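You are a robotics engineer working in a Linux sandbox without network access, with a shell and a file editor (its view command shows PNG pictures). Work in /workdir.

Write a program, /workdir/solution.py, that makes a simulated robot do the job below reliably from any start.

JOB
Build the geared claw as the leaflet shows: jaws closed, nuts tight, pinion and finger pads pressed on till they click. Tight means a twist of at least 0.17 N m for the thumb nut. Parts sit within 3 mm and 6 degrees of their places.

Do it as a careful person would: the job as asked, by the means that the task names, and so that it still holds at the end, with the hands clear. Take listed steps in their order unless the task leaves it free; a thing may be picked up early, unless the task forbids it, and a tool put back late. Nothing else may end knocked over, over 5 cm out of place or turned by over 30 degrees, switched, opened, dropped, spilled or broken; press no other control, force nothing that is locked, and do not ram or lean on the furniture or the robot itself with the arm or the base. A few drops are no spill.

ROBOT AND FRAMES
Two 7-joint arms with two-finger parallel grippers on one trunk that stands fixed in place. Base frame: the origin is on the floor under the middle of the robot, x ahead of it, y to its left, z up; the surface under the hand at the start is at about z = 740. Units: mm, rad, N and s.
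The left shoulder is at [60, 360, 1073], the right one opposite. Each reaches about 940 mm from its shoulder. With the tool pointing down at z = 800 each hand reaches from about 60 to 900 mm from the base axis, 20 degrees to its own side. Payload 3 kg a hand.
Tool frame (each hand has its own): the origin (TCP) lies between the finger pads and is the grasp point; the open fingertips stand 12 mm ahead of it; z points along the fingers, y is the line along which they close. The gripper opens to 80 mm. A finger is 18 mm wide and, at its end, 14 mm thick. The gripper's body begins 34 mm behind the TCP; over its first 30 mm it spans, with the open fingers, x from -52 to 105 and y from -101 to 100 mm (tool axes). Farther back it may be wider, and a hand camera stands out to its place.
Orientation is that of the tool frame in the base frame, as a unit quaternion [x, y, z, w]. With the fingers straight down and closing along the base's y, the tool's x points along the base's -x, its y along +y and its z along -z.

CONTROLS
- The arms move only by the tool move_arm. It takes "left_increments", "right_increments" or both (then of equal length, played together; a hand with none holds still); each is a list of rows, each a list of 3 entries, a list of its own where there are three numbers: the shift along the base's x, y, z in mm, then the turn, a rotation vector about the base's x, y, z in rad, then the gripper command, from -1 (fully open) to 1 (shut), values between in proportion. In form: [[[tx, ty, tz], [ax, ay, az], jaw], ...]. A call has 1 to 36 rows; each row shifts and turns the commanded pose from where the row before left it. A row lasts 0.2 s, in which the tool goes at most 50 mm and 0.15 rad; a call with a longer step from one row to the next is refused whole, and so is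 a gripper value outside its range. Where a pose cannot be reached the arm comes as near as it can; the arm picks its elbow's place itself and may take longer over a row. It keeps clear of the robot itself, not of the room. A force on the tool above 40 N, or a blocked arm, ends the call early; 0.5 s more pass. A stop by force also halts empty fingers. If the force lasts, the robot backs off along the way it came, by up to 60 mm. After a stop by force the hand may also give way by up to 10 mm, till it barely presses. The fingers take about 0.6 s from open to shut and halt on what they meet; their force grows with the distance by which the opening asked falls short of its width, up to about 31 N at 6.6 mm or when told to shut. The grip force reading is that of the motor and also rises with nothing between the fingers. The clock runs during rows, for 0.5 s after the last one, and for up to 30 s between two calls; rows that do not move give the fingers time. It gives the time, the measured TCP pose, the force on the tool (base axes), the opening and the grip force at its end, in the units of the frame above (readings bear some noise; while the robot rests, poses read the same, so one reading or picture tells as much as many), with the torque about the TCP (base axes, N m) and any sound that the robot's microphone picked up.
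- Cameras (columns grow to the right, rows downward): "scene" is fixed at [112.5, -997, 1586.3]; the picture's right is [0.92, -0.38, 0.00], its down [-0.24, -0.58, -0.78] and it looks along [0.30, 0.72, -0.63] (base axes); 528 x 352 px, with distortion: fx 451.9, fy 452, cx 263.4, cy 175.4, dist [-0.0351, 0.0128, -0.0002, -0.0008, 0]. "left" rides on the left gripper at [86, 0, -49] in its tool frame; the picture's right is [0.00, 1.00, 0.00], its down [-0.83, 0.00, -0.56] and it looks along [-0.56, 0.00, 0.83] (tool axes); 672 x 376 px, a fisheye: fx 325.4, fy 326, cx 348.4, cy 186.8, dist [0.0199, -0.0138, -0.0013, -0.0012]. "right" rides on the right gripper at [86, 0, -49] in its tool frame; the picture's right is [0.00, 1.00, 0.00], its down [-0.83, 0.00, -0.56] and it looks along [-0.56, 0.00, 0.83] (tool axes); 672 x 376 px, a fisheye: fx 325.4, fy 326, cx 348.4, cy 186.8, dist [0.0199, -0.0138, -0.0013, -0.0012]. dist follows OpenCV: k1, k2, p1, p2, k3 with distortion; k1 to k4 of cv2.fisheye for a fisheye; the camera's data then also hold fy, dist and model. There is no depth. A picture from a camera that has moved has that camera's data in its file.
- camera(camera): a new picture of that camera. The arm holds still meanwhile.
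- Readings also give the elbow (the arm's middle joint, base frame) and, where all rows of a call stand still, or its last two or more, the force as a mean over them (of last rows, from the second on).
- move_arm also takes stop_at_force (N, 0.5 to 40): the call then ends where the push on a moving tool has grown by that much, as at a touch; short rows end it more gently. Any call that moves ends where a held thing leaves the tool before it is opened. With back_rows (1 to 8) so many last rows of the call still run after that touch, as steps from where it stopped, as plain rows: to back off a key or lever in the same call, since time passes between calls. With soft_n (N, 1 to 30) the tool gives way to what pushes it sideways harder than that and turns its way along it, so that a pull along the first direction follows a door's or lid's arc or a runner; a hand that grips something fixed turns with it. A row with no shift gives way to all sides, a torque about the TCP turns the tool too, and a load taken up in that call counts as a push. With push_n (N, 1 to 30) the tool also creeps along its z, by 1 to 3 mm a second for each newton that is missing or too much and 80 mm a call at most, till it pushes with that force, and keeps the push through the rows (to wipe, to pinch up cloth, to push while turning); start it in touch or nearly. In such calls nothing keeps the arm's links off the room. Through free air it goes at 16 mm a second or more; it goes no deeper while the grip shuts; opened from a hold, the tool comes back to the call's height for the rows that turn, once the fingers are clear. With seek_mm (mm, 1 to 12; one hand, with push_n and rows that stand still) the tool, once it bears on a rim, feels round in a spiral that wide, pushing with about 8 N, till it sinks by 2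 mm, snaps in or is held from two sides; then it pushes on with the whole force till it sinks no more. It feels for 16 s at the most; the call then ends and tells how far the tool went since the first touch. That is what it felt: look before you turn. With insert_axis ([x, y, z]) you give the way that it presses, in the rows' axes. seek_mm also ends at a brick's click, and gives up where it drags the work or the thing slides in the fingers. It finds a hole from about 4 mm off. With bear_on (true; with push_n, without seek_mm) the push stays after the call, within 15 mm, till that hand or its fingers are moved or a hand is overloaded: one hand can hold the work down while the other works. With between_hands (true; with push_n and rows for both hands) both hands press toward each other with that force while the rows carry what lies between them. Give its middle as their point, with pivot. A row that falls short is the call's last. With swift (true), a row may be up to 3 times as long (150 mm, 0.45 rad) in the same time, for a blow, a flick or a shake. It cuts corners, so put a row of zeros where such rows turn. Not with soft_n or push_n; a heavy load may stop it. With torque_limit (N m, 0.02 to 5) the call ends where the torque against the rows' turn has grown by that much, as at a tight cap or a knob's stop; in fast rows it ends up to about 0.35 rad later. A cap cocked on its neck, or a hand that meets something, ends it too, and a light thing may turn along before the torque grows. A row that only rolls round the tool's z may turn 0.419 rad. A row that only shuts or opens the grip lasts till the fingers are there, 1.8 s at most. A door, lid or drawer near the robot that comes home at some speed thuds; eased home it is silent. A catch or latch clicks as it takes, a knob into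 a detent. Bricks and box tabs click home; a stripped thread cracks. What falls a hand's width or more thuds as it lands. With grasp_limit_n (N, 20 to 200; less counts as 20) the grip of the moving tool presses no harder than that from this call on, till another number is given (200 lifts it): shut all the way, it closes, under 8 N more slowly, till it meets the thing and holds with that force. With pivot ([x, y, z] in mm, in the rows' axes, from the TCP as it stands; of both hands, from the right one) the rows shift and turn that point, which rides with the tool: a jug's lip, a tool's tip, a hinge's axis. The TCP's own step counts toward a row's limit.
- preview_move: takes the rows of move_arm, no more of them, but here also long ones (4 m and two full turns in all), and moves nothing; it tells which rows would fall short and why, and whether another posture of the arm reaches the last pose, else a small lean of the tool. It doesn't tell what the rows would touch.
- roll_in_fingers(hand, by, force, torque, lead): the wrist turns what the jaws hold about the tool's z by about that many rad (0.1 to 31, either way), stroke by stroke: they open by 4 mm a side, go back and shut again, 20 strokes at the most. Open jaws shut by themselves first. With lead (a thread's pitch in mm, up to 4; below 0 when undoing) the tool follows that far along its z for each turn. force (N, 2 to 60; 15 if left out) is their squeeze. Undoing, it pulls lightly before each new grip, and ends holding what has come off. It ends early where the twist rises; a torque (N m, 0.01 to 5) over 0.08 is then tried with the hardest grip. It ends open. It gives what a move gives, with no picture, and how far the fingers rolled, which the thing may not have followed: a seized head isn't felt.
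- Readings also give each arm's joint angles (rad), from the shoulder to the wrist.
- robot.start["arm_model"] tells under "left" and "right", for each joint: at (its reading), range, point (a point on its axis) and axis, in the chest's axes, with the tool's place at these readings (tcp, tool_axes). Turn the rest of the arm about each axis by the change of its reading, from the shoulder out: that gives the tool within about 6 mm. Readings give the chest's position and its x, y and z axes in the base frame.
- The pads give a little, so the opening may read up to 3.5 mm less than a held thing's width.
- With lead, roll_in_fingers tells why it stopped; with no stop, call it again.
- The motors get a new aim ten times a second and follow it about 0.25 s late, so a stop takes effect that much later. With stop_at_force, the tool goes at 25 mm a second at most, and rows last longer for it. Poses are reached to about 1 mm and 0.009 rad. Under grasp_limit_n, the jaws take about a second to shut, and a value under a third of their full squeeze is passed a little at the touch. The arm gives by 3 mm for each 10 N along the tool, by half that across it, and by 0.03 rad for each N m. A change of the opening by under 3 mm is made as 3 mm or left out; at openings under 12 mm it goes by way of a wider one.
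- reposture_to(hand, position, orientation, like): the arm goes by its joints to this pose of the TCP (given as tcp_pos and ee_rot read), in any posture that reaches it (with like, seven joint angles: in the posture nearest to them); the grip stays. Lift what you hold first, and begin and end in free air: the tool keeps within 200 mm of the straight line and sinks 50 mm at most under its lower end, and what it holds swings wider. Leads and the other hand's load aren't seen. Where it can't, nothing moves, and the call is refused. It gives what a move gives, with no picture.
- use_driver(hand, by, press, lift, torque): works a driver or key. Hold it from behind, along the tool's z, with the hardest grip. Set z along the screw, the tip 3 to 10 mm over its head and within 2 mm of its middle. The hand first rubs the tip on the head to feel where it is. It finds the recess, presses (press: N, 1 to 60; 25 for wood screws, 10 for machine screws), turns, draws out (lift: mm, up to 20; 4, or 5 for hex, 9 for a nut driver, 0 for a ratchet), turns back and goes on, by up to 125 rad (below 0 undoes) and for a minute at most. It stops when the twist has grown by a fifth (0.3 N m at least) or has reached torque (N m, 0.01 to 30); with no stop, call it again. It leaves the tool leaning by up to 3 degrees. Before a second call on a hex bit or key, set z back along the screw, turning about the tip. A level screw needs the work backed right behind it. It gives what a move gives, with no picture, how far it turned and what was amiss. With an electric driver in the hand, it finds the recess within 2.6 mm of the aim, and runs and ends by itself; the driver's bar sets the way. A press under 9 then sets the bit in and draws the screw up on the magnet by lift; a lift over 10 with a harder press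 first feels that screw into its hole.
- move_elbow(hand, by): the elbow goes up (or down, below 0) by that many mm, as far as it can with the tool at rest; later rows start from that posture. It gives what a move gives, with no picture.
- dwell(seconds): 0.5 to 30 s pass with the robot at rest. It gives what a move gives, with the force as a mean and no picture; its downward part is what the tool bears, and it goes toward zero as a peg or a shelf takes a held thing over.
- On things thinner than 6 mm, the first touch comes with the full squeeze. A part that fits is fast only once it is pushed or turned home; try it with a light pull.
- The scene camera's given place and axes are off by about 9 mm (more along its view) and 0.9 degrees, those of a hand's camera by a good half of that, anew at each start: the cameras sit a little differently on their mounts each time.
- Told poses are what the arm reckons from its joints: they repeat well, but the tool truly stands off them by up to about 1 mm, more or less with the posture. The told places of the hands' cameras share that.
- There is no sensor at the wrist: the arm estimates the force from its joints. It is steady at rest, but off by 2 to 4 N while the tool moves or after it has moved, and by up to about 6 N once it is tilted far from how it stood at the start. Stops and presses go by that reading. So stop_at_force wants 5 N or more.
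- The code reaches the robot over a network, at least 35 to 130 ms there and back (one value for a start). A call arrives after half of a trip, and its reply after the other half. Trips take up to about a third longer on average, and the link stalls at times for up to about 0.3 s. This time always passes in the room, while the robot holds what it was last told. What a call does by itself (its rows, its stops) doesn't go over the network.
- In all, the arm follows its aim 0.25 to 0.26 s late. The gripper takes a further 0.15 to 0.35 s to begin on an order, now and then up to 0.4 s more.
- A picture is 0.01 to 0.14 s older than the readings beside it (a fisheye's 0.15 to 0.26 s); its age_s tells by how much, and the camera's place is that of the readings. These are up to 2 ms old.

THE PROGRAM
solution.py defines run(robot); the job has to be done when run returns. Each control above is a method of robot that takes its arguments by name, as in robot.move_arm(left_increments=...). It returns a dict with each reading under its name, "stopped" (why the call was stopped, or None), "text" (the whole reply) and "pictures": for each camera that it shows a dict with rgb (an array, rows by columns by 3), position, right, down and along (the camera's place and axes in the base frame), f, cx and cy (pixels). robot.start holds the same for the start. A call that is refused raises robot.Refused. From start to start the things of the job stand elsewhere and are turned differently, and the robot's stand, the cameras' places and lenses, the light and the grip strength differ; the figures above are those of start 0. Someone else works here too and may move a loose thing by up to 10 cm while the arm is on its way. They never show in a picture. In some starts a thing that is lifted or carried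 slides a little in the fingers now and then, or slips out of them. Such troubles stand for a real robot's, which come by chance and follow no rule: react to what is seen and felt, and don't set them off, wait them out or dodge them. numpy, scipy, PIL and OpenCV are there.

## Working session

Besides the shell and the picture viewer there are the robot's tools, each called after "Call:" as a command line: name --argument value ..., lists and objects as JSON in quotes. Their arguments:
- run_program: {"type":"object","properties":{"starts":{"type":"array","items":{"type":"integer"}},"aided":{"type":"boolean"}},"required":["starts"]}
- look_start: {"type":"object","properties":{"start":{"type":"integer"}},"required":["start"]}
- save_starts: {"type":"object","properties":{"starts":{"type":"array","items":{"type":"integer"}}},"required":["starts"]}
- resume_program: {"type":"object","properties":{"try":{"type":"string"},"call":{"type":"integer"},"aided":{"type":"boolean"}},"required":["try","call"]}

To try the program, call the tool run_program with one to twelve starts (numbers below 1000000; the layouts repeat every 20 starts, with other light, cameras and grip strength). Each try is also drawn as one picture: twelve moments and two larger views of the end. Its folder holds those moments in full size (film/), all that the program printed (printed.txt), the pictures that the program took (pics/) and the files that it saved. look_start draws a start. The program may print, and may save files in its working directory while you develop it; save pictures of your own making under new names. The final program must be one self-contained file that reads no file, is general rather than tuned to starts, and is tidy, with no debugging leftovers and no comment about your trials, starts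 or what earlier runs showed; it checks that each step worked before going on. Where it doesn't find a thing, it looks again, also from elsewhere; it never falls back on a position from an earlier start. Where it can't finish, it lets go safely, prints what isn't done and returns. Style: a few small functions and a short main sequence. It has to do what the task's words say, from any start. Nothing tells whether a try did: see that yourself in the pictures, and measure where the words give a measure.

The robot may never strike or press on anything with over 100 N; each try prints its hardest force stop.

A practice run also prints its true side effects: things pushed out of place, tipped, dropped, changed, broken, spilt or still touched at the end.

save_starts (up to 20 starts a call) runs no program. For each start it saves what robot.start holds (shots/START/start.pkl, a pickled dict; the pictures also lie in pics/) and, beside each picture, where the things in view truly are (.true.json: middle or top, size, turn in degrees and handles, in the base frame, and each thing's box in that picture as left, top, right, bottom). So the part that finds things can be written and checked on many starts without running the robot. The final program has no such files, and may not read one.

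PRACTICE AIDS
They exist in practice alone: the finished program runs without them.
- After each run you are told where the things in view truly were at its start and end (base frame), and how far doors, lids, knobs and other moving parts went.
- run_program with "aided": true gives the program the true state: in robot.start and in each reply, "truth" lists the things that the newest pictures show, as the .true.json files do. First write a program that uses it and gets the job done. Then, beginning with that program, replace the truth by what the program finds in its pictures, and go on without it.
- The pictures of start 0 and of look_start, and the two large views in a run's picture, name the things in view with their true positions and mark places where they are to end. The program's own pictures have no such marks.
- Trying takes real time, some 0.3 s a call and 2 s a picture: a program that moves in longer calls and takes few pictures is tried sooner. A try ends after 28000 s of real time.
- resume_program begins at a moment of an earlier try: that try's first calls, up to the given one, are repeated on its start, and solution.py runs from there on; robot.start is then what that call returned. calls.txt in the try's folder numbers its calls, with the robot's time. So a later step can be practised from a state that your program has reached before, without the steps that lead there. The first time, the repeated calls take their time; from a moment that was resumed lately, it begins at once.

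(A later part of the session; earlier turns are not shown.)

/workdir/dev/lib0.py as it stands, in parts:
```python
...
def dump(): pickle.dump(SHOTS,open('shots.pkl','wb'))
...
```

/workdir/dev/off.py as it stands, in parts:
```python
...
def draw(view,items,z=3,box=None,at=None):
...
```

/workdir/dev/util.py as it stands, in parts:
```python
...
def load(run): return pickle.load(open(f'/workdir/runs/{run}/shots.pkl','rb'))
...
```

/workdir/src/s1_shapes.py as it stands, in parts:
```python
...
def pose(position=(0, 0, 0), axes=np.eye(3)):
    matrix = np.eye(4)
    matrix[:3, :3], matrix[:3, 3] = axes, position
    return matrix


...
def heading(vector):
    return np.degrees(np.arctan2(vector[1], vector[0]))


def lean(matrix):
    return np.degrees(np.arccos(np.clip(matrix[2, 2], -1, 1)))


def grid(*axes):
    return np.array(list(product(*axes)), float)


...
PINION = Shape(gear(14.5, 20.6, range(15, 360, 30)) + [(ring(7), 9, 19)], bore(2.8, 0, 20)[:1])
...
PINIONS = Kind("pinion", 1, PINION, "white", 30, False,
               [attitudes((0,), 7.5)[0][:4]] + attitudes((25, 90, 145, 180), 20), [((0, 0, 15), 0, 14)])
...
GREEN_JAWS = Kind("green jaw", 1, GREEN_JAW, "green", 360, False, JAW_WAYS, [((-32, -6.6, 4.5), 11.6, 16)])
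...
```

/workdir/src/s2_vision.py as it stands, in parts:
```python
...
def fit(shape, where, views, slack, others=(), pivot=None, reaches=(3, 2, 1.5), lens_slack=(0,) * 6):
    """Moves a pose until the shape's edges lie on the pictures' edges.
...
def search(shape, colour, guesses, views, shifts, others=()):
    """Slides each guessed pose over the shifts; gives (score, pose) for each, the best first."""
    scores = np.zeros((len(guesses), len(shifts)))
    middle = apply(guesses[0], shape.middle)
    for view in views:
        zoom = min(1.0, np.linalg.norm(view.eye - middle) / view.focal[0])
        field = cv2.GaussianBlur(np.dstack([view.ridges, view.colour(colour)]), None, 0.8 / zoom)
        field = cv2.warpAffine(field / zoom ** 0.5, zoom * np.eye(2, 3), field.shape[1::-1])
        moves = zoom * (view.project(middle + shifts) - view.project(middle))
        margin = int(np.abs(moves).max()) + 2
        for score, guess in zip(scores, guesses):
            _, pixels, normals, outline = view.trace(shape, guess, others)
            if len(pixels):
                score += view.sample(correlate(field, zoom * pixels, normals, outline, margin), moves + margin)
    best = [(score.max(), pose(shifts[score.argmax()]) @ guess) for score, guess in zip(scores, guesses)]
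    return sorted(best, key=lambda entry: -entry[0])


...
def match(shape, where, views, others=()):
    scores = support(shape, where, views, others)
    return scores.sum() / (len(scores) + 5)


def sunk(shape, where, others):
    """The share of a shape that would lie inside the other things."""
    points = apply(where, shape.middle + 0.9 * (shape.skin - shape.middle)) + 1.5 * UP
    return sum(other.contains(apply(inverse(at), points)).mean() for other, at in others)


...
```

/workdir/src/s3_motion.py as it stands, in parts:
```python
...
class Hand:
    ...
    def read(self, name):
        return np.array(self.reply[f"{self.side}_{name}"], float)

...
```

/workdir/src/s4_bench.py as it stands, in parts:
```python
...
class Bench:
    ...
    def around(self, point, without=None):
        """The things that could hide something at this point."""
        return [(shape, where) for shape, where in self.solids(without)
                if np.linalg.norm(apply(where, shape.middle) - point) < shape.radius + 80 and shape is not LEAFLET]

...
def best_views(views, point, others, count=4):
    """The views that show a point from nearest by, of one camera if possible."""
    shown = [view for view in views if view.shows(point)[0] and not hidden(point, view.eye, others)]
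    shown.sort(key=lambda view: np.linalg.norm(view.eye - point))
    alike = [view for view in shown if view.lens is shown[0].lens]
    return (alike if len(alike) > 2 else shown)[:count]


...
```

```bash
cd /workdir; cat src/s3_motion.py src/s4_bench.py
```

```text
# ---------------------------------------------------------------- moving

DOWN = turn("y", 180)


def attitude(yaw, tilt=0.0, roll=0.0):
    """Fingers down, turned by yaw; a positive tilt raises the camera's side."""
    return turn("ZYX", yaw, tilt, roll) @ DOWN


def angles_of(tool):
    (xx, _, _), (yx, _, _), (zx, zy, zz) = tool[:3, :3] @ DOWN.T
    return np.degrees([np.arctan2(yx, xx), -np.arcsin(np.clip(zx, -1, 1)), np.arctan2(zy, zz)])


def raised(where, by):
    return pose(by * UP) @ where


class Hand:
    def __init__(self, robot, side):
        self.robot, self.side, self.reply = robot, side, robot.start
        self.sign = 1 if side == "left" else -1
        self.shoulder = np.array([60.0, 360.0 * self.sign, 1073.0])
        self.home = pose([420, 540 * self.sign, 1080], DOWN)
        self.lens, self.opening = Lens(), 80.0
        self.load = None    # the part in the fingers and its pose in the tool frame

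    def read(self, name):
        return np.array(self.reply[f"{self.side}_{name}"], float)

    @property
    def tool(self):
        return pose(self.read("tcp_pos"), Rotation.from_quat(self.read("ee_rot")).as_matrix())

    @property
    def width(self):
        return float(self.read("grip_width"))

    def easy_yaw(self, tool):
        """The yaw that puts the last joint in the middle of its range."""
        return heading(tool[:3, 3] - self.shoulder) - 45 * self.sign

    def strain(self, tool):
        """How hard a pose is for the arm by reach, wrist turn and wrist bend; beyond 1 it is too hard."""
        axis = tool[:3, 2]
        flange = tool[:3, 3] - 207 * axis - self.shoulder
        across = flange - (flange @ axis) * axis
        wrist = flange - 88 * across / np.linalg.norm(across)
        reach, out = np.linalg.norm(wrist), np.hypot(*wrist[:2])
        bend = np.arccos(np.clip((reach ** 2 + 393 ** 2 - 327 ** 2) / (2 * 393 * reach), -1, 1))
        forearm = np.arctan2(wrist[2], out) - bend + 0.21
        straightness = np.degrees(forearm - np.arctan2(axis[2], axis[:2] @ wrist[:2] / out))
        twist = abs(wrap(angles_of(tool)[0] - self.easy_yaw(tool)))
        return max(abs(reach - 470) / 238, twist / 145, (50 - straightness) / 45)

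    def path(self, goals, step=48.0, swing=7.5):
        """Poses from here through the goals, turning the way that the wrist allows."""
        poses = [self.tool]
        near = self.easy_yaw(self.tool) + self.sign * (np.degrees(self.read("joint angles")[6]) + 45)
        last = angles_of(self.tool)
        last[0] = near + wrap(last[0] - near)
        for goal in goals:
            start, angles = poses[-1][:3, 3], angles_of(goal)
            near = last[0] if abs(wrap(angles[0] - last[0])) < 10 else self.easy_yaw(goal)
            angles[0] = near + wrap(angles[0] - near)
            count = max(np.linalg.norm(goal[:3, 3] - start) / step, np.abs(angles - last).sum() / swing)
            for share in np.linspace(0, 1, int(count) + 2)[1:]:
                poses.append(pose(start + share * (goal[:3, 3] - start), attitude(*last + share * (angles - last))))
            last = angles
        return poses

    def rows(self, poses):
        turns = (Rotation.from_matrix(b[:3, :3] @ a[:3, :3].T).as_rotvec() for a, b in zip(poses, poses[1:]))
        return [[(b - a)[:3, 3].tolist(), spin.tolist(), 1 - self.opening / 40]
                for a, b, spin in zip(poses, poses[1:], turns)]

    def play(self, poses, **options):
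        """Runs through the poses; gives the reason if the arm stopped early."""
        rows = self.rows(poses)
        for first in range(0, len(rows), 36):
            self.reply = self.robot.move_arm(**{f"{self.side}_increments": rows[first:first + 36]}, **options)
            if self.reply["stopped"]:
                break
        return self.reply["stopped"]

    def move(self, *goals, step=48.0):
        poses = self.path(goals, step)
        stopped = self.play(poses + poses[-1:] * 2)
        if stopped or np.linalg.norm((self.tool - goals[-1])[:3, 3]) > 6:
            raise Trouble(f"the {self.side} hand did not get through ({stopped or 'out of reach'})")

    def reaches(self, *goals):
        rows = self.rows(self.path(goals, 150, 30))
        return "short" not in self.robot.preview_move(**{f"{self.side}_increments": rows[:36]})["text"]

    def lower(self, goal, step=3.0):
        """Feels its way straight down to the goal; gives the height that is left."""
        for _ in range(3):
            height = self.tool[2, 3] - goal[2, 3]
            stopped = self.play(self.path([raised(goal, max(height - 2, 0)), goal], step), stop_at_force=7)
            left = self.tool[2, 3] - goal[2, 3]
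            if not stopped or min(left, height - left) < 1.5:
                break
        return left

    def stay(self, rows, **options):
        self.play([self.tool] * (rows + 1), **options)

    def grip(self, opening):
        self.opening = float(opening)
        self.stay(4)

    def look(self):
        picture = self.robot.camera(camera=self.side)["pictures"][self.side]
        return View(picture, self.read("tcp_pos"), self.width, self.lens)

    def contorted(self):
        return np.abs(self.read("joint angles")[[2, 4]]).max() > 1.1

    def straighten(self):
        self.reply = self.robot.reposture_to(hand=self.side, position=self.home[:3, 3].tolist(),
                                             orientation=[0, 1, 0, 0], like=[0, 0, 0, 2.2, 0, 1, 0])


class Relief:
    """The height of everything on the table, each thing widened by a margin."""

    ORIGIN = np.array([-200.0, -900.0])

    def __init__(self, solids, floor, margin):
        slabs = [apply(where, corners(outline, z, min(z + 10, high))) for shape, where in solids
                 for outline, low, high in shape.prisms for z in np.arange(low, high, 10)]
        heights = np.full((1800, 1500), floor, np.float32)
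        for slab in sorted(slabs, key=lambda slab: slab[:, 2].max()):
            hull = cv2.convexHull(np.round(slab[:, :2] - self.ORIGIN).astype(np.int32))
            cv2.fillConvexPoly(heights, hull, float(slab[:, 2].max()))
        self.heights = cv2.dilate(heights, cv2.getStructuringElement(cv2.MORPH_ELLIPSE, (2 * margin + 1,) * 2))

    def at(self, points):
        columns, rows = np.round(points[..., :2] - self.ORIGIN).astype(int).T
        return self.heights[rows.clip(0, 1799), columns.clip(0, 1499)]

    def clears(self, tool, opening):
        points = apply(tool, hand_points(round(opening)))
        return (points[:, 2] - self.at(points)).min() > 0.9


# ---------------------------------------------------------------- the bench

@dataclass(eq=False)
class Part:
    kind: Kind
    where: np.ndarray

    @property
    def middle(self):
        return apply(self.where, self.kind.shape.middle)


class Bench:
    """The two hands, and what is known of the things in front of them."""

    def __init__(self, robot):
        self.hands = [Hand(robot, side) for side in ("right", "left")]
        self.board = self.base = self.leaflet = None
        self.parts, self.mounted = [], {}

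    def level(self, z):
        return self.base[2, 3] + z

    def solids(self, without=None):
        fixed = [(BOARD, self.board), (BASE, self.base), (LEAFLET, pose([-6, 0, 0]) @ self.leaflet)]
        return fixed + [(part.kind.shape, part.where) for part in self.parts if part is not without]

    def around(self, point, without=None):
        """The things that could hide something at this point."""
        return [(shape, where) for shape, where in self.solids(without)
                if np.linalg.norm(apply(where, shape.middle) - point) < shape.radius + 80 and shape is not LEAFLET]

    def relief(self, margin, without=None):
        return Relief(self.solids(without), self.level(TABLE_Z), margin)

    def over(self, tool):
        """The pose above this one from which the hand and its load pass over everything."""
        return raised(tool, max(0, self.level(BOLT_TOP + 48) - tool[2, 3]))

    def route(self, hand, start, goal):
        """Up, across and down; the wrist turns with the fingers plumb and away from the leaflet."""
        relief, ends = self.relief(8), [self.over(start), self.over(goal)]
        for back in (0, 50, 100, 150):
            middle = [pose(end[:3, 3] - [back, 0, 0], attitude(angles_of(end)[0])) for end in ends]
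            way = [ends[0], *middle, ends[1]]
            swept = (pose(a[:3, 3] + share * (b - a)[:3, 3], attitude(yaw)) for a, b in [middle]
                     for share in (0, 0.5, 1) for yaw in range(0, 360, 45))
            if all(relief.clears(tool, 80) for tool in swept) and hand.strain(middle[1]) < 1.03:
                break
        return way + [goal]

    def park(self, hand):
        if np.linalg.norm((hand.tool - hand.home)[:3, 3]) > 20:
            way = [hand.home] if self.leaflet is None else self.route(hand, hand.tool, hand.home)
            hand.play(hand.path(way))
        if hand.contorted() or np.linalg.norm((hand.tool - hand.home)[:3, 3]) > 20:
            hand.straighten()

    def travel(self, hand, goal):
        for other in self.hands:
            if other is not hand or (hand.contorted() and hand.opening > 0):
                self.park(other)
        hand.move(*self.route(hand, hand.tool, goal))

    def loose(self, kind):
        return [part for part in self.parts if part.kind is kind and part not in self.mounted.values()]


def aimed(target, distance, yaw, tilt):
    """The tool pose from which the camera looks at the target from that distance."""
    axes = attitude(yaw, tilt)
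    return pose(target - axes @ apply(MOUNT, distance * UP), axes)


def find_base(bench):
    """Looks over the table from above until the base shows."""
    strip, plate = grid([-67], range(-40, 41, 16), [10]), grid((-40, 0, 70), (-40, -10, 45), [0])
    beside = np.vstack([strip + [20, 0, -10], strip - [20, 0, 10], plate])
    marks = [("white", strip, 2), ("white", beside, -2), ("orange", plate, 1)]
    places = grid(range(300, 800, 7), range(-400, 400, 7), [740 - TABLE_Z])
    for (x, y), hand in product(((460, 60), (360, 200), (580, 200)), bench.hands):
        for each in bench.hands:
            bench.park(each)
        hand.move(pose([x, y * hand.sign, 1090], attitude(0, 5)))
        views = [hand.look()]
        for base in vote(views, marks, places, range(-180, 180, 12))[:10]:
            base = fit(BASE, base, views, (9, 9, 5, 0, 0, 9), reaches=(8, 6, 4, 3, 2))
            if match(BASE, base, views) > 0.55:
                bench.board = bench.base = base
                return find_leaflet(bench, views)
    raise Trouble("the base was not found")


def find_leaflet(bench, views):
    """The leaflet is a wide white sheet that leans back behind the board."""
    leaning, across = pose(axes=turn("y", 27)), range(-195, 196, 39)
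    sheet = apply(leaning, grid([0], across, (8, 50)))
    edge = np.vstack([grid([-8], across, [0]), apply(leaning, grid([0], (-218, 218), (10, 40, 70)))])
    marks = [("white", sheet, 1), ("white", edge, -1)]
    start = np.r_[bench.base[:2, 3], bench.level(TABLE_Z)]
    foot = vote(views, marks, start + grid(range(120, 400, 8), range(-200, 201, 20), [0]), range(-30, 31, 3))[0]
    yaws = heading(foot[:, 0]) + np.arange(-3, 3.1, 0.75)
    foot = vote(views, marks, foot[:3, 3] + grid(range(-16, 17, 2), range(-24, 25, 4), [0]), yaws)[0]
    bench.leaflet = foot @ leaning


def look_from(bench, hand, stands):
    """A picture from each stand (x and y from the base, distance, yaw, tilt) that the arm can take."""
    views, relief = [], bench.relief(10)
    for x, y, distance, yaw, tilt in stands:
        target = bench.base[:3, 3] + [x, y * hand.sign, 0]
        for tool in (aimed(target, distance, yaw * hand.sign, tilt - less) for less in (0, 10, 20)):
            if hand.strain(tool) < 1 and relief.clears(raised(tool, -15), 80):
                bench.travel(hand, tool)
                views.append(hand.look())
                break
    return views


NEAR_STANDS = ((0, 0, 215, 0, 0), (0, 0, 200, 0, 28), (0, 0, 190, -90, 28), (0, 0, 200, -90, -20), (0, 0, 190, -150, 0))
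WIDE_STANDS = ((90, 30, 250, -90, 0), (70, 190, 300, 0, 0), (-90, 240, 300, 0, 20), (-110, 60, 300, 0, 20))


def calibrate(bench, hand):
    """Learns from views of the base how the hand's camera really sits; gives those views."""
    hand.grip(80)
    views = look_from(bench, hand, NEAR_STANDS + WIDE_STANDS)
    base = fit(BASE, bench.base, views, (9, 9, 5, 0, 0, 3), reaches=(20, 16, 12, 8, 5, 3, 2, 1.5),
               lens_slack=(8, 8, 8, 1.5, 1.5, 1.5))
    wood = apply(base, grid(range(-160, 120, 20), (-280, -260, -140, -120, 120, 140, 260, 280), [BOARD_Z]))
    tones = np.vstack([view.sample(view.rgb, view.project(wood))[view.shows(wood)] for view in views])
    hand.lens.gain = BOARD_COLOUR / np.median(tones, axis=0)
    for view in views:
        view.prepare()
    if match(BASE, base, views) < 0.55:
        raise Trouble(f"the {hand.side} camera's views of the base do not agree")
    bench.board = bench.base = base
    return views


def sightings(bench, kind, views):
    """Places where several views show a patch like this kind, the most seen first."""
    eyes, points = [], []
    for view in views:
        for point in blobs(view, kind, bench.level(BOARD_Z + 5)):
            x, y, _ = apply(inverse(bench.base), point)
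            if abs(x) < 330 and abs(y) < 450 and not hidden(point, view.eye, [(LEAFLET, bench.leaflet)]):
                eyes.append(view.eye)
                points.append(point)
    points = np.reshape(points, (-1, 3))
    slopes = points - np.reshape(eyes, (-1, 3))
    levels = points + np.arange(-12, 40, 3)[:, None, None] * slopes / slopes[:, 2:]
    while levels.shape[1]:
        gaps = np.linalg.norm(levels[:, :, None] - levels[:, None], axis=3) / (5 + 0.3 * kind.shape.radius)
        votes = np.exp(-gaps ** 2).sum(2) - 0.01 * np.abs(levels[..., 2] - bench.level(BOARD_Z + 5))
        level, best = np.unravel_index(votes.argmax(), votes.shape)
        yield levels[level, gaps[level, best] < 1].mean(0)
        levels = levels[:, gaps[level, best] > 1.5]


def hidden(point, eye, others):
    return any(shape.hides(apply(inverse(at), [point]), apply(inverse(at), eye))[0] for shape, at in others)


def best_views(views, point, others, count=4):
    """The views that show a point from nearest by, of one camera if possible."""
    shown = [view for view in views if view.shows(point)[0] and not hidden(point, view.eye, others)]
    shown.sort(key=lambda view: np.linalg.norm(view.eye - point))
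    alike = [view for view in shown if view.lens is shown[0].lens]
    return (alike if len(alike) > 2 else shown)[:count]


def survey(bench, views=None):
    """Finds all loose parts anew."""
    if views is None:
        for hand in bench.hands:
            hand.grip(80)
        views = [view for hand in bench.hands for view in look_from(bench, hand, NEAR_STANDS[:1] + WIDE_STANDS)]
    bench.parts = list(bench.mounted.values())
    for kind in KINDS:
        wanted, found = kind.count - sum(part.kind is kind for part in bench.parts), []
        for point in islice(sightings(bench, kind, views), 12):
            if sum(quality > 0.5 for quality, _ in found) >= wanted:
                break
            others = bench.around(point)
            known = bench.parts + [part for quality, part in found if quality > 0.5]
            seen = best_views(views, point + 4 * UP, others)
            if len(seen) > 1 and all(np.linalg.norm(part.middle - point) > 14 for part in known):
                where, quality = recognise(kind, point, seen, others, 8 + 0.2 * kind.shape.radius)
                found.append((quality, Part(kind, where)))
        for quality, part in sorted(found, key=lambda entry: -entry[0])[:wanted]:
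            if quality > 0.2:
                bench.parts.append(part)


def viewpoints(bench, hand, point):
    """Tool poses that show a point from nearby, each from a direction far from those before it."""
    relief, others, options = bench.relief(8), bench.around(point)[:2], []
    height = bench.over(pose(point))[2, 3] - MOUNT[2, 3] - point[2]
    for yaw, slant in product(range(0, 360, 15), (12, 27, 42)):
        way = turn("z", yaw) @ [-np.tan(np.radians(slant)), 0, 1]
        tool = pose(point + height * way - attitude(yaw) @ MOUNT[:3, 3], attitude(yaw))
        if hand.strain(tool) < 0.98 and relief.clears(tool, 80) and not hidden(point, point + height * way, others):
            options.append((tool, way / np.linalg.norm(way)))
    apart = np.array([way[2] for _, way in options])
    for _ in options:
        tool, taken = options[np.argmax(apart - [0.25 * hand.strain(tool) for tool, _ in options])]
        apart = np.minimum(apart, [np.linalg.norm(way - taken) for _, way in options])
        yield tool


def examine(bench, part):
    """Looks at a loose part from close by until its pose is sure; gives the views."""
    for hand in sorted(bench.hands, key=lambda hand: abs(np.linalg.norm(part.middle - hand.shoulder) - 560)):
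        views = []
        for tool in islice(viewpoints(bench, hand, part.middle), 4):
            hand.opening = 80.0
            bench.travel(hand, tool)
            views.append(hand.look())
            if len(views) > 1:
                where, quality = recognise(part.kind, part.middle, views, bench.around(part.middle, part))
                if quality > (0.5 if lean(where) < 1 else 0.35 if len(views) == 4 else 1):
                    part.where = where
                    return views
        if len(views) > 1:
            break
    raise Trouble(f"the {part.kind.name} is not where it was")
```

```bash
cd /workdir; cat src/s5_plan.py src/s6_job.py; cat /tmp/a.py; cat dev/off.py
```

```text
# ---------------------------------------------------------------- planning

PLAY = 9.0    # how much wider than a part the fingers open


@dataclass
class Plan:
    hand: Hand
    hold: np.ndarray       # the tool's pose in the part's frame
    width: float
    target: np.ndarray     # the pose that the part is carried to
    seats: bool            # whether that is its seat, or a place on the board to grip it anew


def holds(part, tilts, offsets):
    """Ways to grip a part from above with the pads level: (hold, width, tilt to its axis, offset)."""
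    spins = range(0, 360, 180 if part.kind.period else 15)
    for (point, yaw, width), spin, tilt in product(part.kind.grips, spins, tilts):
        axes = attitude(yaw + spin, tilt)
        _, closing, pointing = part.where[2, :3] @ axes
        if abs(closing) < 0.12 and pointing < -0.55:
            for x, z in offsets:
                yield pose(point - axes @ [x, 0, z], axes), width, tilt, (x, z)


def effort(bench, hand, tool):
    return max(hand.strain(tool), hand.strain(bench.over(tool)))


def verified(bench, part, plan):
    """Asks the robot whether its arm can follow the whole plan."""
    pick, place = part.where @ plan.hold, plan.target @ plan.hold
    return plan.hand.reaches(*bench.route(plan.hand, plan.hand.tool, pick), *bench.route(plan.hand, pick, place))


def seating_plans(bench, part, seat, jitter):
    """Plans that take an upright part straight to its seat, with the most room first."""
    spins = [pose(axes=turn("z", spin)) for spin in np.arange(0, 360, part.kind.period or 30)]
    at_seat = bench.relief(1, part)
    for margin in (6, 4, 2):
        relief, ranked = bench.relief(margin, part), []
        for hold, width, _, (_, depth) in holds(part, [0], grid([0], np.arange(7, 10.6, 0.5))):
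            if not relief.clears(part.where @ hold, width + PLAY):
                continue
            for hand, spin in product(bench.hands, spins):
                efforts = [effort(bench, hand, where @ hold) for where in (part.where, seat @ spin)]
                if max(efforts) < 1 and (part.kind is not SERVOS or width < 20):
                    cost = max(efforts) + 0.3 * sum(efforts) + depth / 2 + jitter()
                    ranked.append((cost, Plan(hand, hold, width, seat @ spin, True)))
        for _, plan in sorted(ranked, key=lambda entry: entry[0]):
            if at_seat.clears(plan.target @ plan.hold, plan.width + PLAY):
                yield plan


def free_spots(bench, part):
    """Roomy places on the board that both arms reach with ease, the best first."""
    relief = bench.relief(0, part)
    taken = relief.heights > bench.level(BOARD_Z) + 3
    relief.heights = cv2.distanceTransform(np.uint8(~taken), cv2.DIST_L2, 3)
    spots = apply(bench.board, grid(range(-160, 101, 20), range(-280, 281, 20), [BOARD_Z]))
    room = relief.at(spots) - part.kind.shape.radius
    reach = np.array([max(abs(np.linalg.norm(spot - hand.shoulder) - 600) for hand in bench.hands) for spot in spots])
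    costs = reach / 200 - np.minimum(room, 60) / 40
    while (room > 10).any():
        best = spots[np.where(room > 10, costs, np.inf).argmin()]
        room[np.linalg.norm(spots - best, axis=1) < 35] = 0
        yield best


def resting(shape, spot, axes):
    """The pose in which a shape with this attitude touches down on a spot."""
    lowest = (np.vstack(shape.corners) @ axes[2]).min()
    return pose(spot - (axes @ shape.middle) * [1, 1, 0] - lowest * UP, axes)


def set_downs(bench, hand, part, hold, width, tilt, spots, relief):
    """Poses on the board in which the hand, at this tilt, can leave a part that it holds so."""
    for spot in spots:
        targets = [resting(part.kind.shape, spot, attitude(yaw, tilt) @ hold[:3, :3].T) for yaw in range(0, 360, 20)]
        for target in sorted(targets, key=lambda target: effort(bench, hand, target @ hold)):
            if effort(bench, hand, target @ hold) < 0.95 and relief.clears(raised(target @ hold, 1), width + PLAY):
                yield target


def righting_plans(bench, part, jitter):
    """Plans that leave a part on a free spot: upright, or on its edge on the way there."""
    leans = [(0, 0), (6, 0.3), (12, 0.7)] + [(90, 2), (96, 2.4)] * int(lean(part.where) > 115)
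    ways = holds(part, range(-180, 180, 5), grid((0, 3, -3, 6, -6), (4, 6, 8, 10)))
    ranked, spots = [], list(islice(free_spots(bench, part), 8))
    for (hold, width, tilt, (x, z)), (left, penalty), side in product(ways, leans, (1, -1)):
        first, last = angles_of(part.where @ hold)[1], wrap(tilt + side * left)
        if -38 < min(first, last) and max(first, last) < 58:
            cost = penalty + (first ** 2 + last ** 2) / 3000 + abs(x) / 10 + (z - 5) ** 2 / 30 + jitter()
            ranked.append((cost, hold, width, last))
    ranked.sort(key=lambda entry: entry[0])
    reliefs = [bench.relief(margin, part) for margin in (2, 5)]
    for _, hold, width, last in ranked:
        pick = part.where @ hold
        hand = min(bench.hands, key=lambda hand: effort(bench, hand, pick))
        if effort(bench, hand, pick) < 1 and reliefs[0].clears(pick, width + PLAY):
            flat = resting(part.kind.shape, np.zeros(3), attitude(0, last) @ hold[:3, :3].T) @ hold
            if apply(flat, hand_points(round(width + PLAY)))[:, 2].min() > 0:
                for target in islice(set_downs(bench, hand, part, hold, width, last, spots, reliefs[1]), 2):
                    yield Plan(hand, hold, width, target, False)


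def make_plan(bench, part, seat, failures):
    """The best plan that the arm can follow; after failures others get their chance."""
    dice = np.random.default_rng(failures)

    def jitter():
        return 0.2 * min(failures, 3) * dice.random()

    direct = seating_plans(bench, part, seat, jitter) if lean(part.where) < 15 else ()
    for plan in chain(islice(direct, 12), islice(righting_plans(bench, part, jitter), 40)):
        if verified(bench, part, plan):
            return plan
    raise Trouble(f"there is no way to grip the {part.kind.name}")


# ---------------------------------------------------------------- handling

def pick_up(bench, part, plan, views):
    """Grips and lifts a part; gives its pose in the tool frame."""
    hand, shape = plan.hand, part.kind.shape
    hand.opening = plan.width + PLAY
    bench.travel(hand, raised(part.where @ plan.hold, 32))
    view, others = hand.look(), bench.around(part.middle, part)
    alike = [earlier for earlier in views[:1] if earlier.lens is hand.lens]
    part.where = fit(shape, part.where, [view] + alike, (1.5, 1.5, 0.4, 0, 0, 2 * bool(part.kind.period)), others)
    if match(shape, part.where, [view], others) < 0.2:
        raise Trouble(f"the {part.kind.name} has moved")
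    goal = part.where @ plan.hold
    if hand.lower(goal, 4.0) > 2.5:
        raise Trouble(f"the fingers met something beside the {part.kind.name}")
    x, _, z = apply(inverse(hand.tool), goal[:3, 3])
    hand.grip(0)
    if not -4 < hand.width - plan.width < 2:
        raise Trouble(f"the grip on the {part.kind.name} is not right")
    hand.load = part, pose([x, 0, z]) @ inverse(plan.hold)
    hand.move(bench.over(hand.tool), step=20)


def check_load(bench, hand, view):
    """Sees how the part lies in the fingers, where it may have slid."""
    part, held = hand.load
    shape, expected = part.kind.shape, view.tool @ held
    ways = [view.tool @ nudge([x, 0, z, 0, tilt, 0]) @ held
            for x, z, tilt in grid((0, -2, 2), (0, 2, -2, 4), (0, -6, 6, -14, 14))]
    start = max(ways, key=lambda way: match(shape, way, [view]))
    slid = fit(shape, start, [view], (2, 0.3, 2, 0.5, 5, 0.5), pivot=view.tool)
    steady = fit(shape, expected, [view], (0.7, 0.2, 0.3, 0, 0.5, 0.3), pivot=view.tool)
    where = slid if match(shape, slid, [view]) > match(shape, steady, [view]) + 0.08 else steady
    part.where, hand.load = where, (part, inverse(view.tool) @ where)
    if match(shape, where, [view]) < 0.2:
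        raise Trouble(f"the {part.kind.name} does not lie in the fingers as it should")


def let_go(bench, hand):
    if hand.load:
        hand.load[0].where = hand.tool @ hand.load[1]
    hand.load = None
    if hand.opening < hand.width - 0.5:
        hand.grip(min(80, hand.width + PLAY + 1))
    hand.move(bench.over(hand.tool), step=20)


def set_down(bench, hand, target):
    bench.travel(hand, raised(target @ inverse(hand.load[1]), 15))
    hand.lower(target @ inverse(hand.load[1]))
    let_go(bench, hand)


def recover(bench):
    """Frees both hands: what one still holds is set down on the board."""
    for hand in bench.hands:
        if hand.load and hand.width > 5:
            part, hold = hand.load[0], inverse(hand.load[1])
            hand.play(hand.path([bench.over(hand.tool)], 10))
            tilt = np.clip(angles_of(hold)[1], -30, 45) if hold[2, 2] < 0 else 0
            spots, relief = islice(free_spots(bench, part), 8), bench.relief(4, part)
            for target in islice(set_downs(bench, hand, part, hold, hand.width, tilt, spots, relief), 3):
                with suppress(Trouble):
                    set_down(bench, hand, target)
                    break
        with suppress(Trouble):
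            let_go(bench, hand)


# ---------------------------------------------------------------- the job

def slide_on(bench, hand, goal):
    """Lowers the held part onto its seat, feeling round for the hole where it catches."""
    left = hand.lower(raised(goal, -1)) - 1
    for _ in range(3):
        if left < 1.5:
            return
        hand.stay(3, push_n=12, seek_mm=4)
        left = hand.tool[2, 3] - goal[2, 3]
    if left >= 1.5:
        raise Trouble(f"it stays {left:.0f} mm above its seat")


def press_on(bench, hand, goal):
    """Presses a push fit home until it clicks."""
    hand.lower(goal)
    for options in ({}, {"seek_mm": 3}, {}):
        hand.stay(3 if options else 10, push_n=28, **options)
        if "snap" in hand.reply["text"] or "click" in hand.reply["text"]:
            return
    raise Trouble("it did not click")


def screw_on(bench, hand, goal):
    """Starts a nut on its thread and turns it until it is tight."""
    slide_on(bench, hand, raised(goal, 7))
    part, held = hand.load
    part.where, hand.load = goal @ held, None
    hand.opening = hand.width + PLAY
    for _ in range(6):
        hand.reply = hand.robot.roll_in_fingers(hand=hand.side, by=31, lead=1, torque=0.3, force=15)
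        if "torque asked for" in hand.reply["text"]:
            return
    raise Trouble("it does not get tight")


@dataclass
class Step:
    name: str
    kind: Kind
    place: tuple           # on the base, or on the carrier
    entry: float           # how far above its seat it is still clear of everything
    fasten: object
    carrier: str = ""
    gearing: float = 0.0   # how far it turns for each degree of the red jaw


STEPS = (
    Step("servo", SERVOS, (60.9, 18.95, -16), 16, slide_on),
    Step("left spacer", SPACERS, (BOLT_X, BOLT_Y, 0), 39, slide_on),
    Step("right spacer", SPACERS, (BOLT_X, -BOLT_Y, 0), 39, slide_on),
    Step("red jaw", RED_JAWS, (BOLT_X, BOLT_Y, 10), 29, slide_on),
    Step("green jaw", GREEN_JAWS, (BOLT_X, -BOLT_Y, 10), 29, slide_on, gearing=-1),
    Step("bridge", BRIDGES, (BOLT_X, 0, 20), 19, slide_on),
    Step("left thumb nut", NUTS, (BOLT_X, BOLT_Y, 26), 13, screw_on),
    Step("right thumb nut", NUTS, (BOLT_X, -BOLT_Y, 26), 13, screw_on),
    Step("pinion", PINIONS, (0, 5.3, 26), 10, press_on, "servo", gearing=-4 / 3),
    Step("red finger pad", PADS, (PIN_X, -PIN_Y, 9.5), 9, press_on, "red jaw"),
    Step("green finger pad", PADS, (PIN_X, PIN_Y, 9.5), 9, press_on, "green jaw"),
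)


def swing_of(bench, name):
    """By how much a mounted part is turned against the base."""
    return heading((inverse(bench.base) @ bench.mounted[name].where)[:, 0])


def seat_of(bench, step):
    carrier = bench.mounted[step.carrier].where if step.carrier else bench.base
    yaw = heading(bench.base[:, 0]) + (step.gearing and step.gearing * swing_of(bench, "red jaw"))
    return pose(apply(carrier, step.place), turn("z", yaw))


def follow_claw(bench, views):
    """Updates the base, which has play in its holder, and the servo and jaws, which have play on it."""
    before, middle = bench.base, bench.base[:3, 3]
    bench.base = fit(BASE, before, views, (1.5, 1.5, 0.5, 0, 0, 1), bench.around(middle)[2:], reaches=(5, 3, 2))
    for part in bench.mounted.values():
        part.where = bench.base @ inverse(before) @ part.where
    for name in {"servo", "red jaw", "green jaw"} & set(bench.mounted):
        part = bench.mounted[name]
        shape, others = part.kind.shape, bench.around(part.middle, part)
        if name != "servo":
            ways = [part.where @ pose(axes=turn("z", yaw)) for yaw in sorted(np.arange(-24, 25, 1.5), key=abs)]
            part.where = max(ways, key=lambda way: match(shape, way, views, others))
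        part.where = fit(shape, part.where, views, (0.2, 0.2, 0, 0, 0, 1.5), others, part.where)
    for step in STEPS:
        if step.carrier and step.name in bench.mounted:
            bench.mounted[step.name].where = seat_of(bench, step)


def put_on(bench, step, plan):
    """Carries the held part over its seat, aims by what the camera sees there, and fastens it."""
    hand = plan.hand
    spin = inverse(seat_of(bench, step)) @ plan.target
    bench.travel(hand, raised(plan.target @ inverse(hand.load[1]), step.entry + 12))
    view = hand.look()
    check_load(bench, hand, view)
    follow_claw(bench, [view])
    goal = seat_of(bench, step) @ spin @ inverse(hand.load[1])
    if lean(goal) < 175 or (step.fasten is not slide_on and np.hypot(*hand.load[1][:2, 3]) > 2):
        raise Trouble("it has slid too far in the fingers")
    hand.move(raised(goal, step.entry + 4), step=4)
    step.fasten(bench, hand, goal)
    let_go(bench, hand)


def misfit(bench, step, part, views):
    """How far a part is from its seat, in mm, with every two degrees of lean or turn counting as one."""
    seat, shape, others = seat_of(bench, step), part.kind.shape, bench.around(part.middle, part)
    found = []
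    for lift in np.arange(0, step.entry + 2, 2):
        where = fit(shape, raised(seat, lift), views, (1, 1, 1, 2, 2, 3 * bool(part.kind.period)), others)
        found.append((match(shape, where, views, others) - 0.003 * lift, where))
    quality, where = max(found, key=lambda entry: entry[0])
    off = inverse(seat) @ where
    return max(np.linalg.norm(off[:3, 3]), lean(off) / 2, abs(heading(off[:, 0])) / 2) if quality > 0.25 else np.inf


def look_at_claw(bench, hand, point):
    views = []
    for tool in islice(viewpoints(bench, hand, point), 2):
        hand.opening = 80.0
        bench.travel(hand, tool)
        views.append(hand.look())
    follow_claw(bench, views)
    return views


def attempt(bench, step, failures):
    """Takes a part to its seat, by way of the board if it has to be gripped anew; tells if it sits."""
    seat = seat_of(bench, step)
    if not bench.loose(step.kind):
        raise Trouble("the part was not found")
    part = min(bench.loose(step.kind), key=lambda part: np.linalg.norm(part.middle - seat[:3, 3]))
    for _ in range(5):
        views = examine(bench, part)
        plan = make_plan(bench, part, seat, failures)
        pick_up(bench, part, plan, views)
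        if plan.seats:
            break
        set_down(bench, plan.hand, plan.target)
    else:
        raise Trouble("the part does not come upright")
    put_on(bench, step, plan)
    views = look_at_claw(bench, plan.hand, part.middle + 8 * UP)
    if misfit(bench, step, part, views) > 2.2:
        raise Trouble("it does not sit right")
    part.where, bench.mounted[step.name] = seat_of(bench, step), part


def mount(bench, step):
    for failures in range(6):
        try:
            return attempt(bench, step, failures)
        except Trouble as trouble:
            print(f"{step.name}: {trouble}")
            recover(bench)
            with suppress(Trouble):
                survey(bench)
    raise Trouble(f"the {step.name} could not be fitted")


def close_jaws(bench):
    """Draws the finger pads together if the jaws have swung open."""
    tips = bench.base @ pose([BOLT_X + PIN_X, 0, 34], DOWN)
    hand = min(bench.hands, key=lambda hand: effort(bench, hand, tips))
    for _ in range(3):
        look_at_claw(bench, hand, tips[:3, 3])
        swing = max(abs(swing_of(bench, name)) for name in ("red jaw", "green jaw"))
        if swing < 0.8:
            return
        tips = bench.base @ pose([BOLT_X + PIN_X, 0, 34], DOWN)
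        hand.opening = min(80, 46 + 3.2 * swing)
        bench.travel(hand, raised(tips, 20))
        if hand.lower(tips) < 3:
            hand.grip(34.5)
            hand.grip(50)
        hand.move(bench.over(tips), step=20)
    raise Trouble("the jaws do not close")


def run(robot):
    bench = Bench(robot)
    try:
        find_base(bench)
        views = [view for hand in bench.hands for view in calibrate(bench, hand)]
        find_leaflet(bench, views)
        survey(bench, views)
        for step in STEPS:
            mount(bench, step)
        close_jaws(bench)
        print("The claw is built.")
    except (Trouble, robot.Refused) as trouble:
        missing = [step.name for step in STEPS if step.name not in bench.mounted]
        print(f"Not finished: {trouble}. Not fitted: {', '.join(missing) or 'nothing'}.")
        if bench.base is not None:
            recover(bench)
    for hand in bench.hands:
        bench.park(hand)
exec(open('/workdir/dev/off.py').read())
K={'micro servo':SERVOS,'nylon spacer':SPACERS,'thumb nut':NUTS,'finger pad':PADS,'white pinion':PINIONS,'bridge plate':BRIDGES,'red jaw':RED_JAWS,'green jaw':GREEN_JAWS}
cals=pickle.load(open('dev/cals.pkl','rb'))
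class R: start={}
rec=recognise; calls=[]
def recognise(kind,*a):
    r=rec(kind,*a); calls.append((kind.name,r[1],apply(r[0],kind.shape.middle))); return r
for r in sorted(glob.glob('runs/009_*')):
    if r[-2:] not in sys.argv[1:]: continue
    S=load(r[5:]); b=Bench(R); t0=time.time()
    truth={(t['name'],tuple(t['centre'])):t for s in S for t in s['truth']}
    v=[View(S[0],S[0]['tcp'],80,Lens())]
    b.park=lambda h:0; b.hands[0].move=lambda *a:0; b.hands[0].look=lambda:v[0]
    find_base(b); lf=[t for t in truth.values() if 'leaflet' in t['name']]
    print(r[-2:],'base',b.base[:3,3]-cals[r[5:],'right'][1][:3,3],round(heading(b.base[:,0]),1),match(BASE,b.base,v).round(2),'leaf',apply(b.leaflet,[0,0,148])-lf[0]['centre'],round(heading(b.leaflet[:,0])-lf[0]['yaw']-90,1),round(time.time()-t0,1))
    V=[]
    for h in b.hands:
        if (r[5:],h.side) not in cals: continue
        h.lens.skew,b.base=cals[r[5:],h.side]; views=[View(s,s['tcp'],s['w'],h.lens) for s in S if s['side']==h.side and s['tag'] in('cal','survey')]
        wood = apply(b.base, grid(range(-160, 120, 20), (-280, -260, -140, -120, 120, 140, 260, 280), [BOARD_Z]))
        h.lens.gain=BOARD_COLOUR/np.median(np.vstack([view.sample(view.rgb, view.project(wood))[view.shows(wood)] for view in views]),axis=0)
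        for x in views: x.prepare()
        V+=views
    find_leaflet(b,V); print('  leaf',apply(b.leaflet,[0,0,148])-lf[0]['centre'],round(heading(b.leaflet[:,0])-lf[0]['yaw']-90,1),round(lean(b.leaflet),1),round(time.time()-t0,1))
    calls.clear(); survey(b,V); o=''
    for t in truth.values():
        if t['name'] in K:
            P=[p for p in b.parts if p.kind is K[t['name']]]
            if not P: o+=f" MISSING {t['name']}"; continue
            p=min(P,key=lambda p:np.linalg.norm(p.middle-t['centre'])); e=np.linalg.norm(p.middle-t['centre'])
            q=[c[1] for c in calls if np.linalg.norm(c[2]-p.middle)<.01][0]
            o+=f" {p.kind.name[:3]}:{q:.2f}"+(f"!!{e:.0f}mm,t{t['tilt']}>{lean(p.where):.0f}" if e>2.5 or abs(lean(p.where)-t['tilt'])>8 else '')
    print('  ',o,'| false',[(c[0][:3],round(float(c[1]),2)) for c in calls if all(np.linalg.norm(c[2]-p.middle)>.01 for p in b.parts)],round(time.time()-t0))
import sys,glob,time,pickle; sys.path.insert(0,'/workdir/dev')
from util import load, grid as sheet
for f in sorted(glob.glob('/workdir/src/s[0-9]*.py')): exec(compile(open(f).read(),f,'exec'))
np.set_printoptions(precision=2,suppress=True,linewidth=200)
def draw(view,items,z=3,box=None,at=None):
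    im=cv2.resize(view.rgb.astype(np.uint8),None,fx=z,fy=z,interpolation=cv2.INTER_CUBIC)
    for shape,T in items:
        _,uv,n,o=view.trace(shape,T)
        for u in (uv+.5)*z-.5: cv2.circle(im,(int(u[0]*16),int(u[1]*16)),14,(0,255,255),-1,cv2.LINE_AA,4)
    if box:
        c=(view.project(apply(items[0][1],items[0][0].middle) if at is None else at)+.5)*z; im=cv2.getRectSubPix(im,box,(float(int(c[0])),float(int(c[1]))))
    return im
```

```bash
cd /workdir; sed -i 's|zoom = min(1.0, np.linalg.norm(view.eye - middle) / view.focal\[0\])|zoom = min(1.0, float(np.linalg.norm(view.eye - middle) / view.focal[0]))|' src/s2_vision.py; OMP_NUM_THREADS=1 python3 /tmp/a.py 31 23
```

```text
23 base [ 2.71  0.1  -3.45] 0.1 0.69 leaf [-29.22  -3.    -4.42] -0.8 1.3
  leaf [-30.45  -1.95  -1.2 ] 0.0 27.0 4.7
    ser:0.50 bri:0.70 red:0.64 spa:0.83 gre:0.56 spa:0.75 pin:0.53 thu:0.44!!12mm,t90>93 fin:0.75 thu:0.63 fin:0.73 | false [('bri', -0.87), ('spa', 0.15)] 49
31 base [-4.39 -4.36  2.56] 0.0 0.73 leaf [-33.29  -2.65   0.6 ] 0.2 1.3
  leaf [-30.02   0.89  -0.31] 0.2 27.0 4.2
    ser:0.65 bri:0.54 red:0.64 spa:0.84!!219mm,t90>0 gre:0.41 spa:0.84 pin:0.30!!331mm,t0>133 thu:0.61 fin:0.76 thu:0.78 fin:0.72 | false [('gre', 0.13), ('pin', 0.09), ('pin', -0.08), ('pin', 0.22), ('pin', 0.09), ('pin', 0.08), ('pin', 0.18), ('pin', -0.08), ('pin', 0.21), ('pin', -1.05), ('pin', -1.61), ('spa', 0.16), ('spa', 0.2), ('spa', 0.2), ('spa', 0.18), ('spa', 0.16), ('spa', 0.17), ('spa', 0.31)] 141
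```

```bash
cd /workdir; cat >> /tmp/a.py <<'E'
    if len(sys.argv)==2:
        for c in calls: print(c[0],round(c[1],2),c[2])
        for t in truth.values(): print(t['name'],t['centre'],t.get('tilt'),t.get('yaw'))
E
OMP_NUM_THREADS=1 python3 /tmp/a.py 31
```

```text
31 base [-4.39 -4.36  2.56] 0.0 0.73 leaf [-33.29  -2.65   0.6 ] 0.2 1.9
  leaf [-30.02   0.89  -0.31] 0.2 27.0 6.5
    ser:0.65 bri:0.54 red:0.64 spa:0.84!!219mm,t90>0 gre:0.41 spa:0.84 pin:0.30!!331mm,t0>133 thu:0.61 fin:0.76 thu:0.78 fin:0.72 | false [('gre', 0.13), ('pin', 0.09), ('pin', -0.08), ('pin', 0.22), ('pin', 0.09), ('pin', 0.08), ('pin', 0.18), ('pin', -0.08), ('pin', 0.21), ('pin', -1.05), ('pin', -1.61), ('spa', 0.16), ('spa', 0.2), ('spa', 0.2), ('spa', 0.18), ('spa', 0.16), ('spa', 0.17), ('spa', 0.31)] 144
red jaw 0.64 [596.83 119.82 771.72]
green jaw 0.41 [ 596.58 -259.51  769.44]
green jaw 0.13 [ 607.81 -254.92  770.58]
servo 0.65 [670.53  17.04 770.08]
pinion 0.09 [ 639.94 -179.21  762.5 ]
pinion 0.3 [724.76 139.63 744.23]
pinion -0.08 [506.57 210.67 767.36]
pinion 0.22 [302.66  -6.65 758.73]
pinion 0.09 [593.27 -79.95 804.45]
pinion 0.08 [611.92 -42.99 808.58]
pinion 0.18 [306.7  115.57 768.98]
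pinion -0.08 [ 370.49 -143.16  750.97]
pinion 0.21 [ 314.66 -226.94  767.72]
pinion -1.05 [ 651.8  -191.31  745.97]
pinion -1.61 [ 489.56 -276.38  753.52]
bridge 0.54 [ 454.89 -289.32  763.59]
thumb nut 0.61 [ 498.08 -248.27  759.38]
thumb nut 0.78 [417.74 -88.78 760.88]
spacer 0.16 [715.82 149.2  748.81]
spacer 0.2 [672.2   23.33 792.03]
spacer 0.84 [507.27 213.57 759.96]
spacer 0.2 [ 639.37 -179.    764.54]
spacer 0.18 [ 630.61 -169.78  771.37]
spacer 0.16 [604.75 -34.14 807.02]
spacer 0.41 [336.75 214.73 769.42]
spacer 0.17 [ 347.72 -132.64  768.47]
spacer 0.31 [ 309.67 -232.82  753.13]
finger pad 0.72 [520.43  48.54 762.15]
finger pad 0.76 [ 682.31 -104.36  761.88]
micro servo [670.0, 17.0, 770.0] 0 175.0
bridge plate [455.0, -290.0, 765.0] 0 -90.0
red jaw [596.0, 120.0, 771.0] 0 -90.0
nylon spacer [716.0, 147.0, 750.0] 90 -85.0
green jaw [596.0, -260.0, 771.0] 0 -90.0
nylon spacer [507.0, 214.0, 759.0] 0 -145.0
white pinion [640.0, -180.0, 764.0] 0 -90.0
thumb nut [498.0, -249.0, 760.0] 0 46.0
finger pad [681.0, -104.0, 761.0] 0 139.0
thumb nut [417.0, -88.0, 760.0] 0 -152.0
finger pad [520.0, 49.0, 761.0] 0 -156.0
claw base [570.0, -70.0, 786.0] 0 -90.0
claw project board [540.0, -70.0, 751.0] 0 -90.0
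geared claw leaflet [864.0, -89.0, 873.0] 0 -85.0
orange t-shirt [1012.0, 351.0, 1085.0] None None
```

```bash
cd /workdir; cat >> /tmp/a.py <<'E'
    if len(sys.argv)==2:
        pt=np.array([640,-180,764.]); seen=best_views(V,pt,b.around(pt))
        T=pose([640,-180,754])
        ims=[draw(v,[(PINION,T)]+[(p.kind.shape,p.where) for p in b.parts if p.kind is GREEN_JAWS],3,(450,400)) for v in seen]
        cv2.imwrite('v/a.png',np.hstack(ims)[...,::-1])
        pickle.dump((seen,b.around(pt)),open('/tmp/p.pkl','wb'))
        print([v.eye for v in seen]); print(sunk(PINION,T,b.around(pt)), match(PINION,T,seen), match(PINION,T,seen,b.around(pt)))
E
sed -i 's/calls.clear(); survey(b,V)/calls.clear(); KINDS=KINDS[:int(__import__("os").environ.get("NK",8))]; survey(b,V)/' /tmp/a.py; NK=2 OMP_NUM_THREADS=1 python3 /tmp/a.py 31 | tail -2
```

```text
[array([ 470.58, -164.73,  903.85]), array([585.79, -73.4 , 974.19]), array([454.06, -65.98, 956.35]), array([ 466.25, -257.03, 1017.13])]
0.0 0.3926233716282334 0.39227877733802513
```

View /workdir/v/a.png

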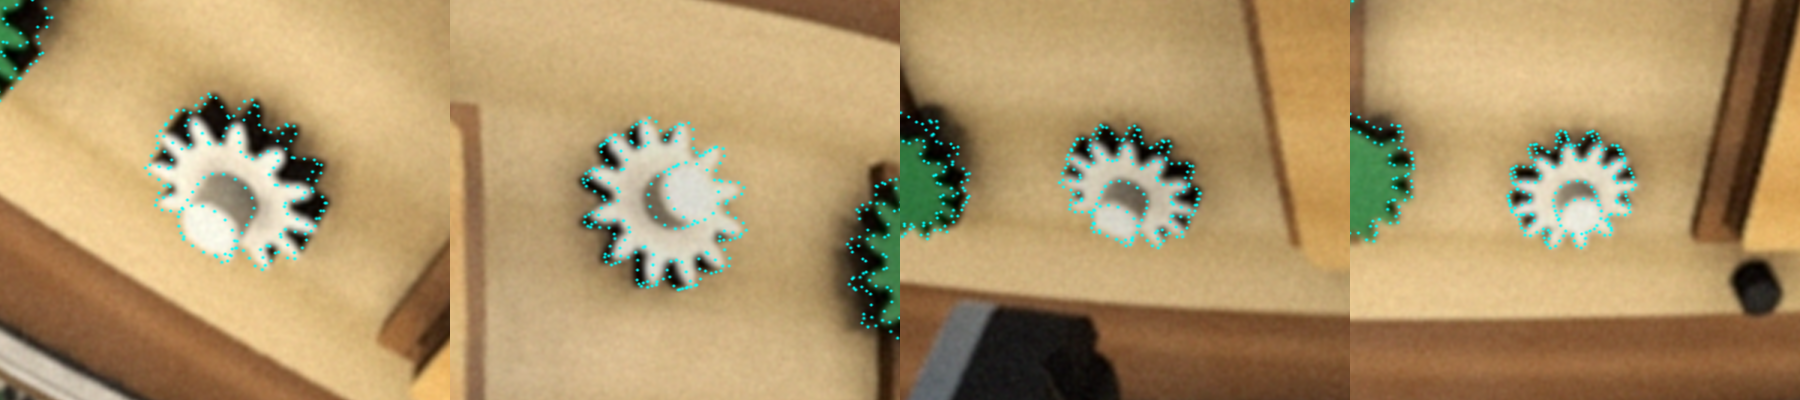

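```bash
cd /workdir; cat > /tmp/b.py <<'E'
exec(open('/workdir/dev/off.py').read())
seen,others=pickle.load(open('/tmp/p.pkl','rb'))
kind=PINIONS; shape=kind.shape; middle=np.array([640,-180,764.]); reach=12.4
sideways = np.linspace(-reach, reach, 21)
shifts = grid(sideways, sideways, np.arange(-12, 13, 2))
for group in kind.ways[:2]:
    guesses = [pose(middle - way @ shape.middle, way) for way in group]
    for s, where in search(shape, kind.colour, guesses, seen, shifts, others)[:4]:
        w = fit(shape, where, seen, (3, 3, 3, 12, 12, 12), others)
        print(s,where[:3,3],heading(where[:,0]),'->',w[:3,3],heading(w[:,0]),lean(w),match(shape,w,seen,others),sunk(shape,w,others))
print([ (v.lens is seen[0].lens) for v in seen])
for v in seen: print(match(shape,pose([640,-180,754]),[v]))
E
python3 /tmp/b.py
```

```text
219.434326171875 [ 640.   -178.76  752.5 ] 0.0 -> [ 640.06 -179.27  752.98] -0.345526247205962 0.7266008419132057 0.5537272074547835 0.22975206611570248
45.81222885847092 [ 637.52 -180.    754.5 ] 22.5 -> [ 637.72 -179.87  754.08] 24.80609494606785 4.573827461379834 0.3002906027131029 0.05289256198347107
40.874133348464966 [ 640.   -177.52  752.5 ] 7.499999999999999 -> [ 639.51 -177.52  752.83] 5.051097355985476 4.087883519480522 0.3575224004090761 0.18181818181818182
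-4.287188291549683 [ 638.76 -183.72  754.5 ] 15.000000000000002 -> [ 638.92 -183.56  754.06] 14.712009789023691 1.3810050766143267 0.08544795486690608 0.0
82.28842163085938 [ 642.77 -180.    755.39] 180.0 -> [ 640.98 -179.36  754.6 ] 179.20116733933688 9.144140161888402 0.3716204442918788 0.07768595041322314
71.7901258468628 [ 640.77 -181.    757.39] 119.99999999999999 -> [ 640.16 -181.13  756.65] 120.66378992997024 21.911819698931538 0.18478208511793248 0.09421487603305785
61.13714027404785 [ 639.23 -177.76  755.39] -59.999999999999986 -> [ 638.71 -177.7   755.66] -60.89755744610164 24.02635967884621 0.1348505963923641 0.1322314049586777
55.122615814208984 [ 638.47 -180.    753.39] 0.0 -> [ 638.08 -179.07  753.4 ] 0.10604452886712774 26.723102112100346 0.13046267523674687 0.24958677685950414
[True, True, True, True]
0.42489193950716003
0.2568433815400647
0.412871700844121
0.45304719701222745
```

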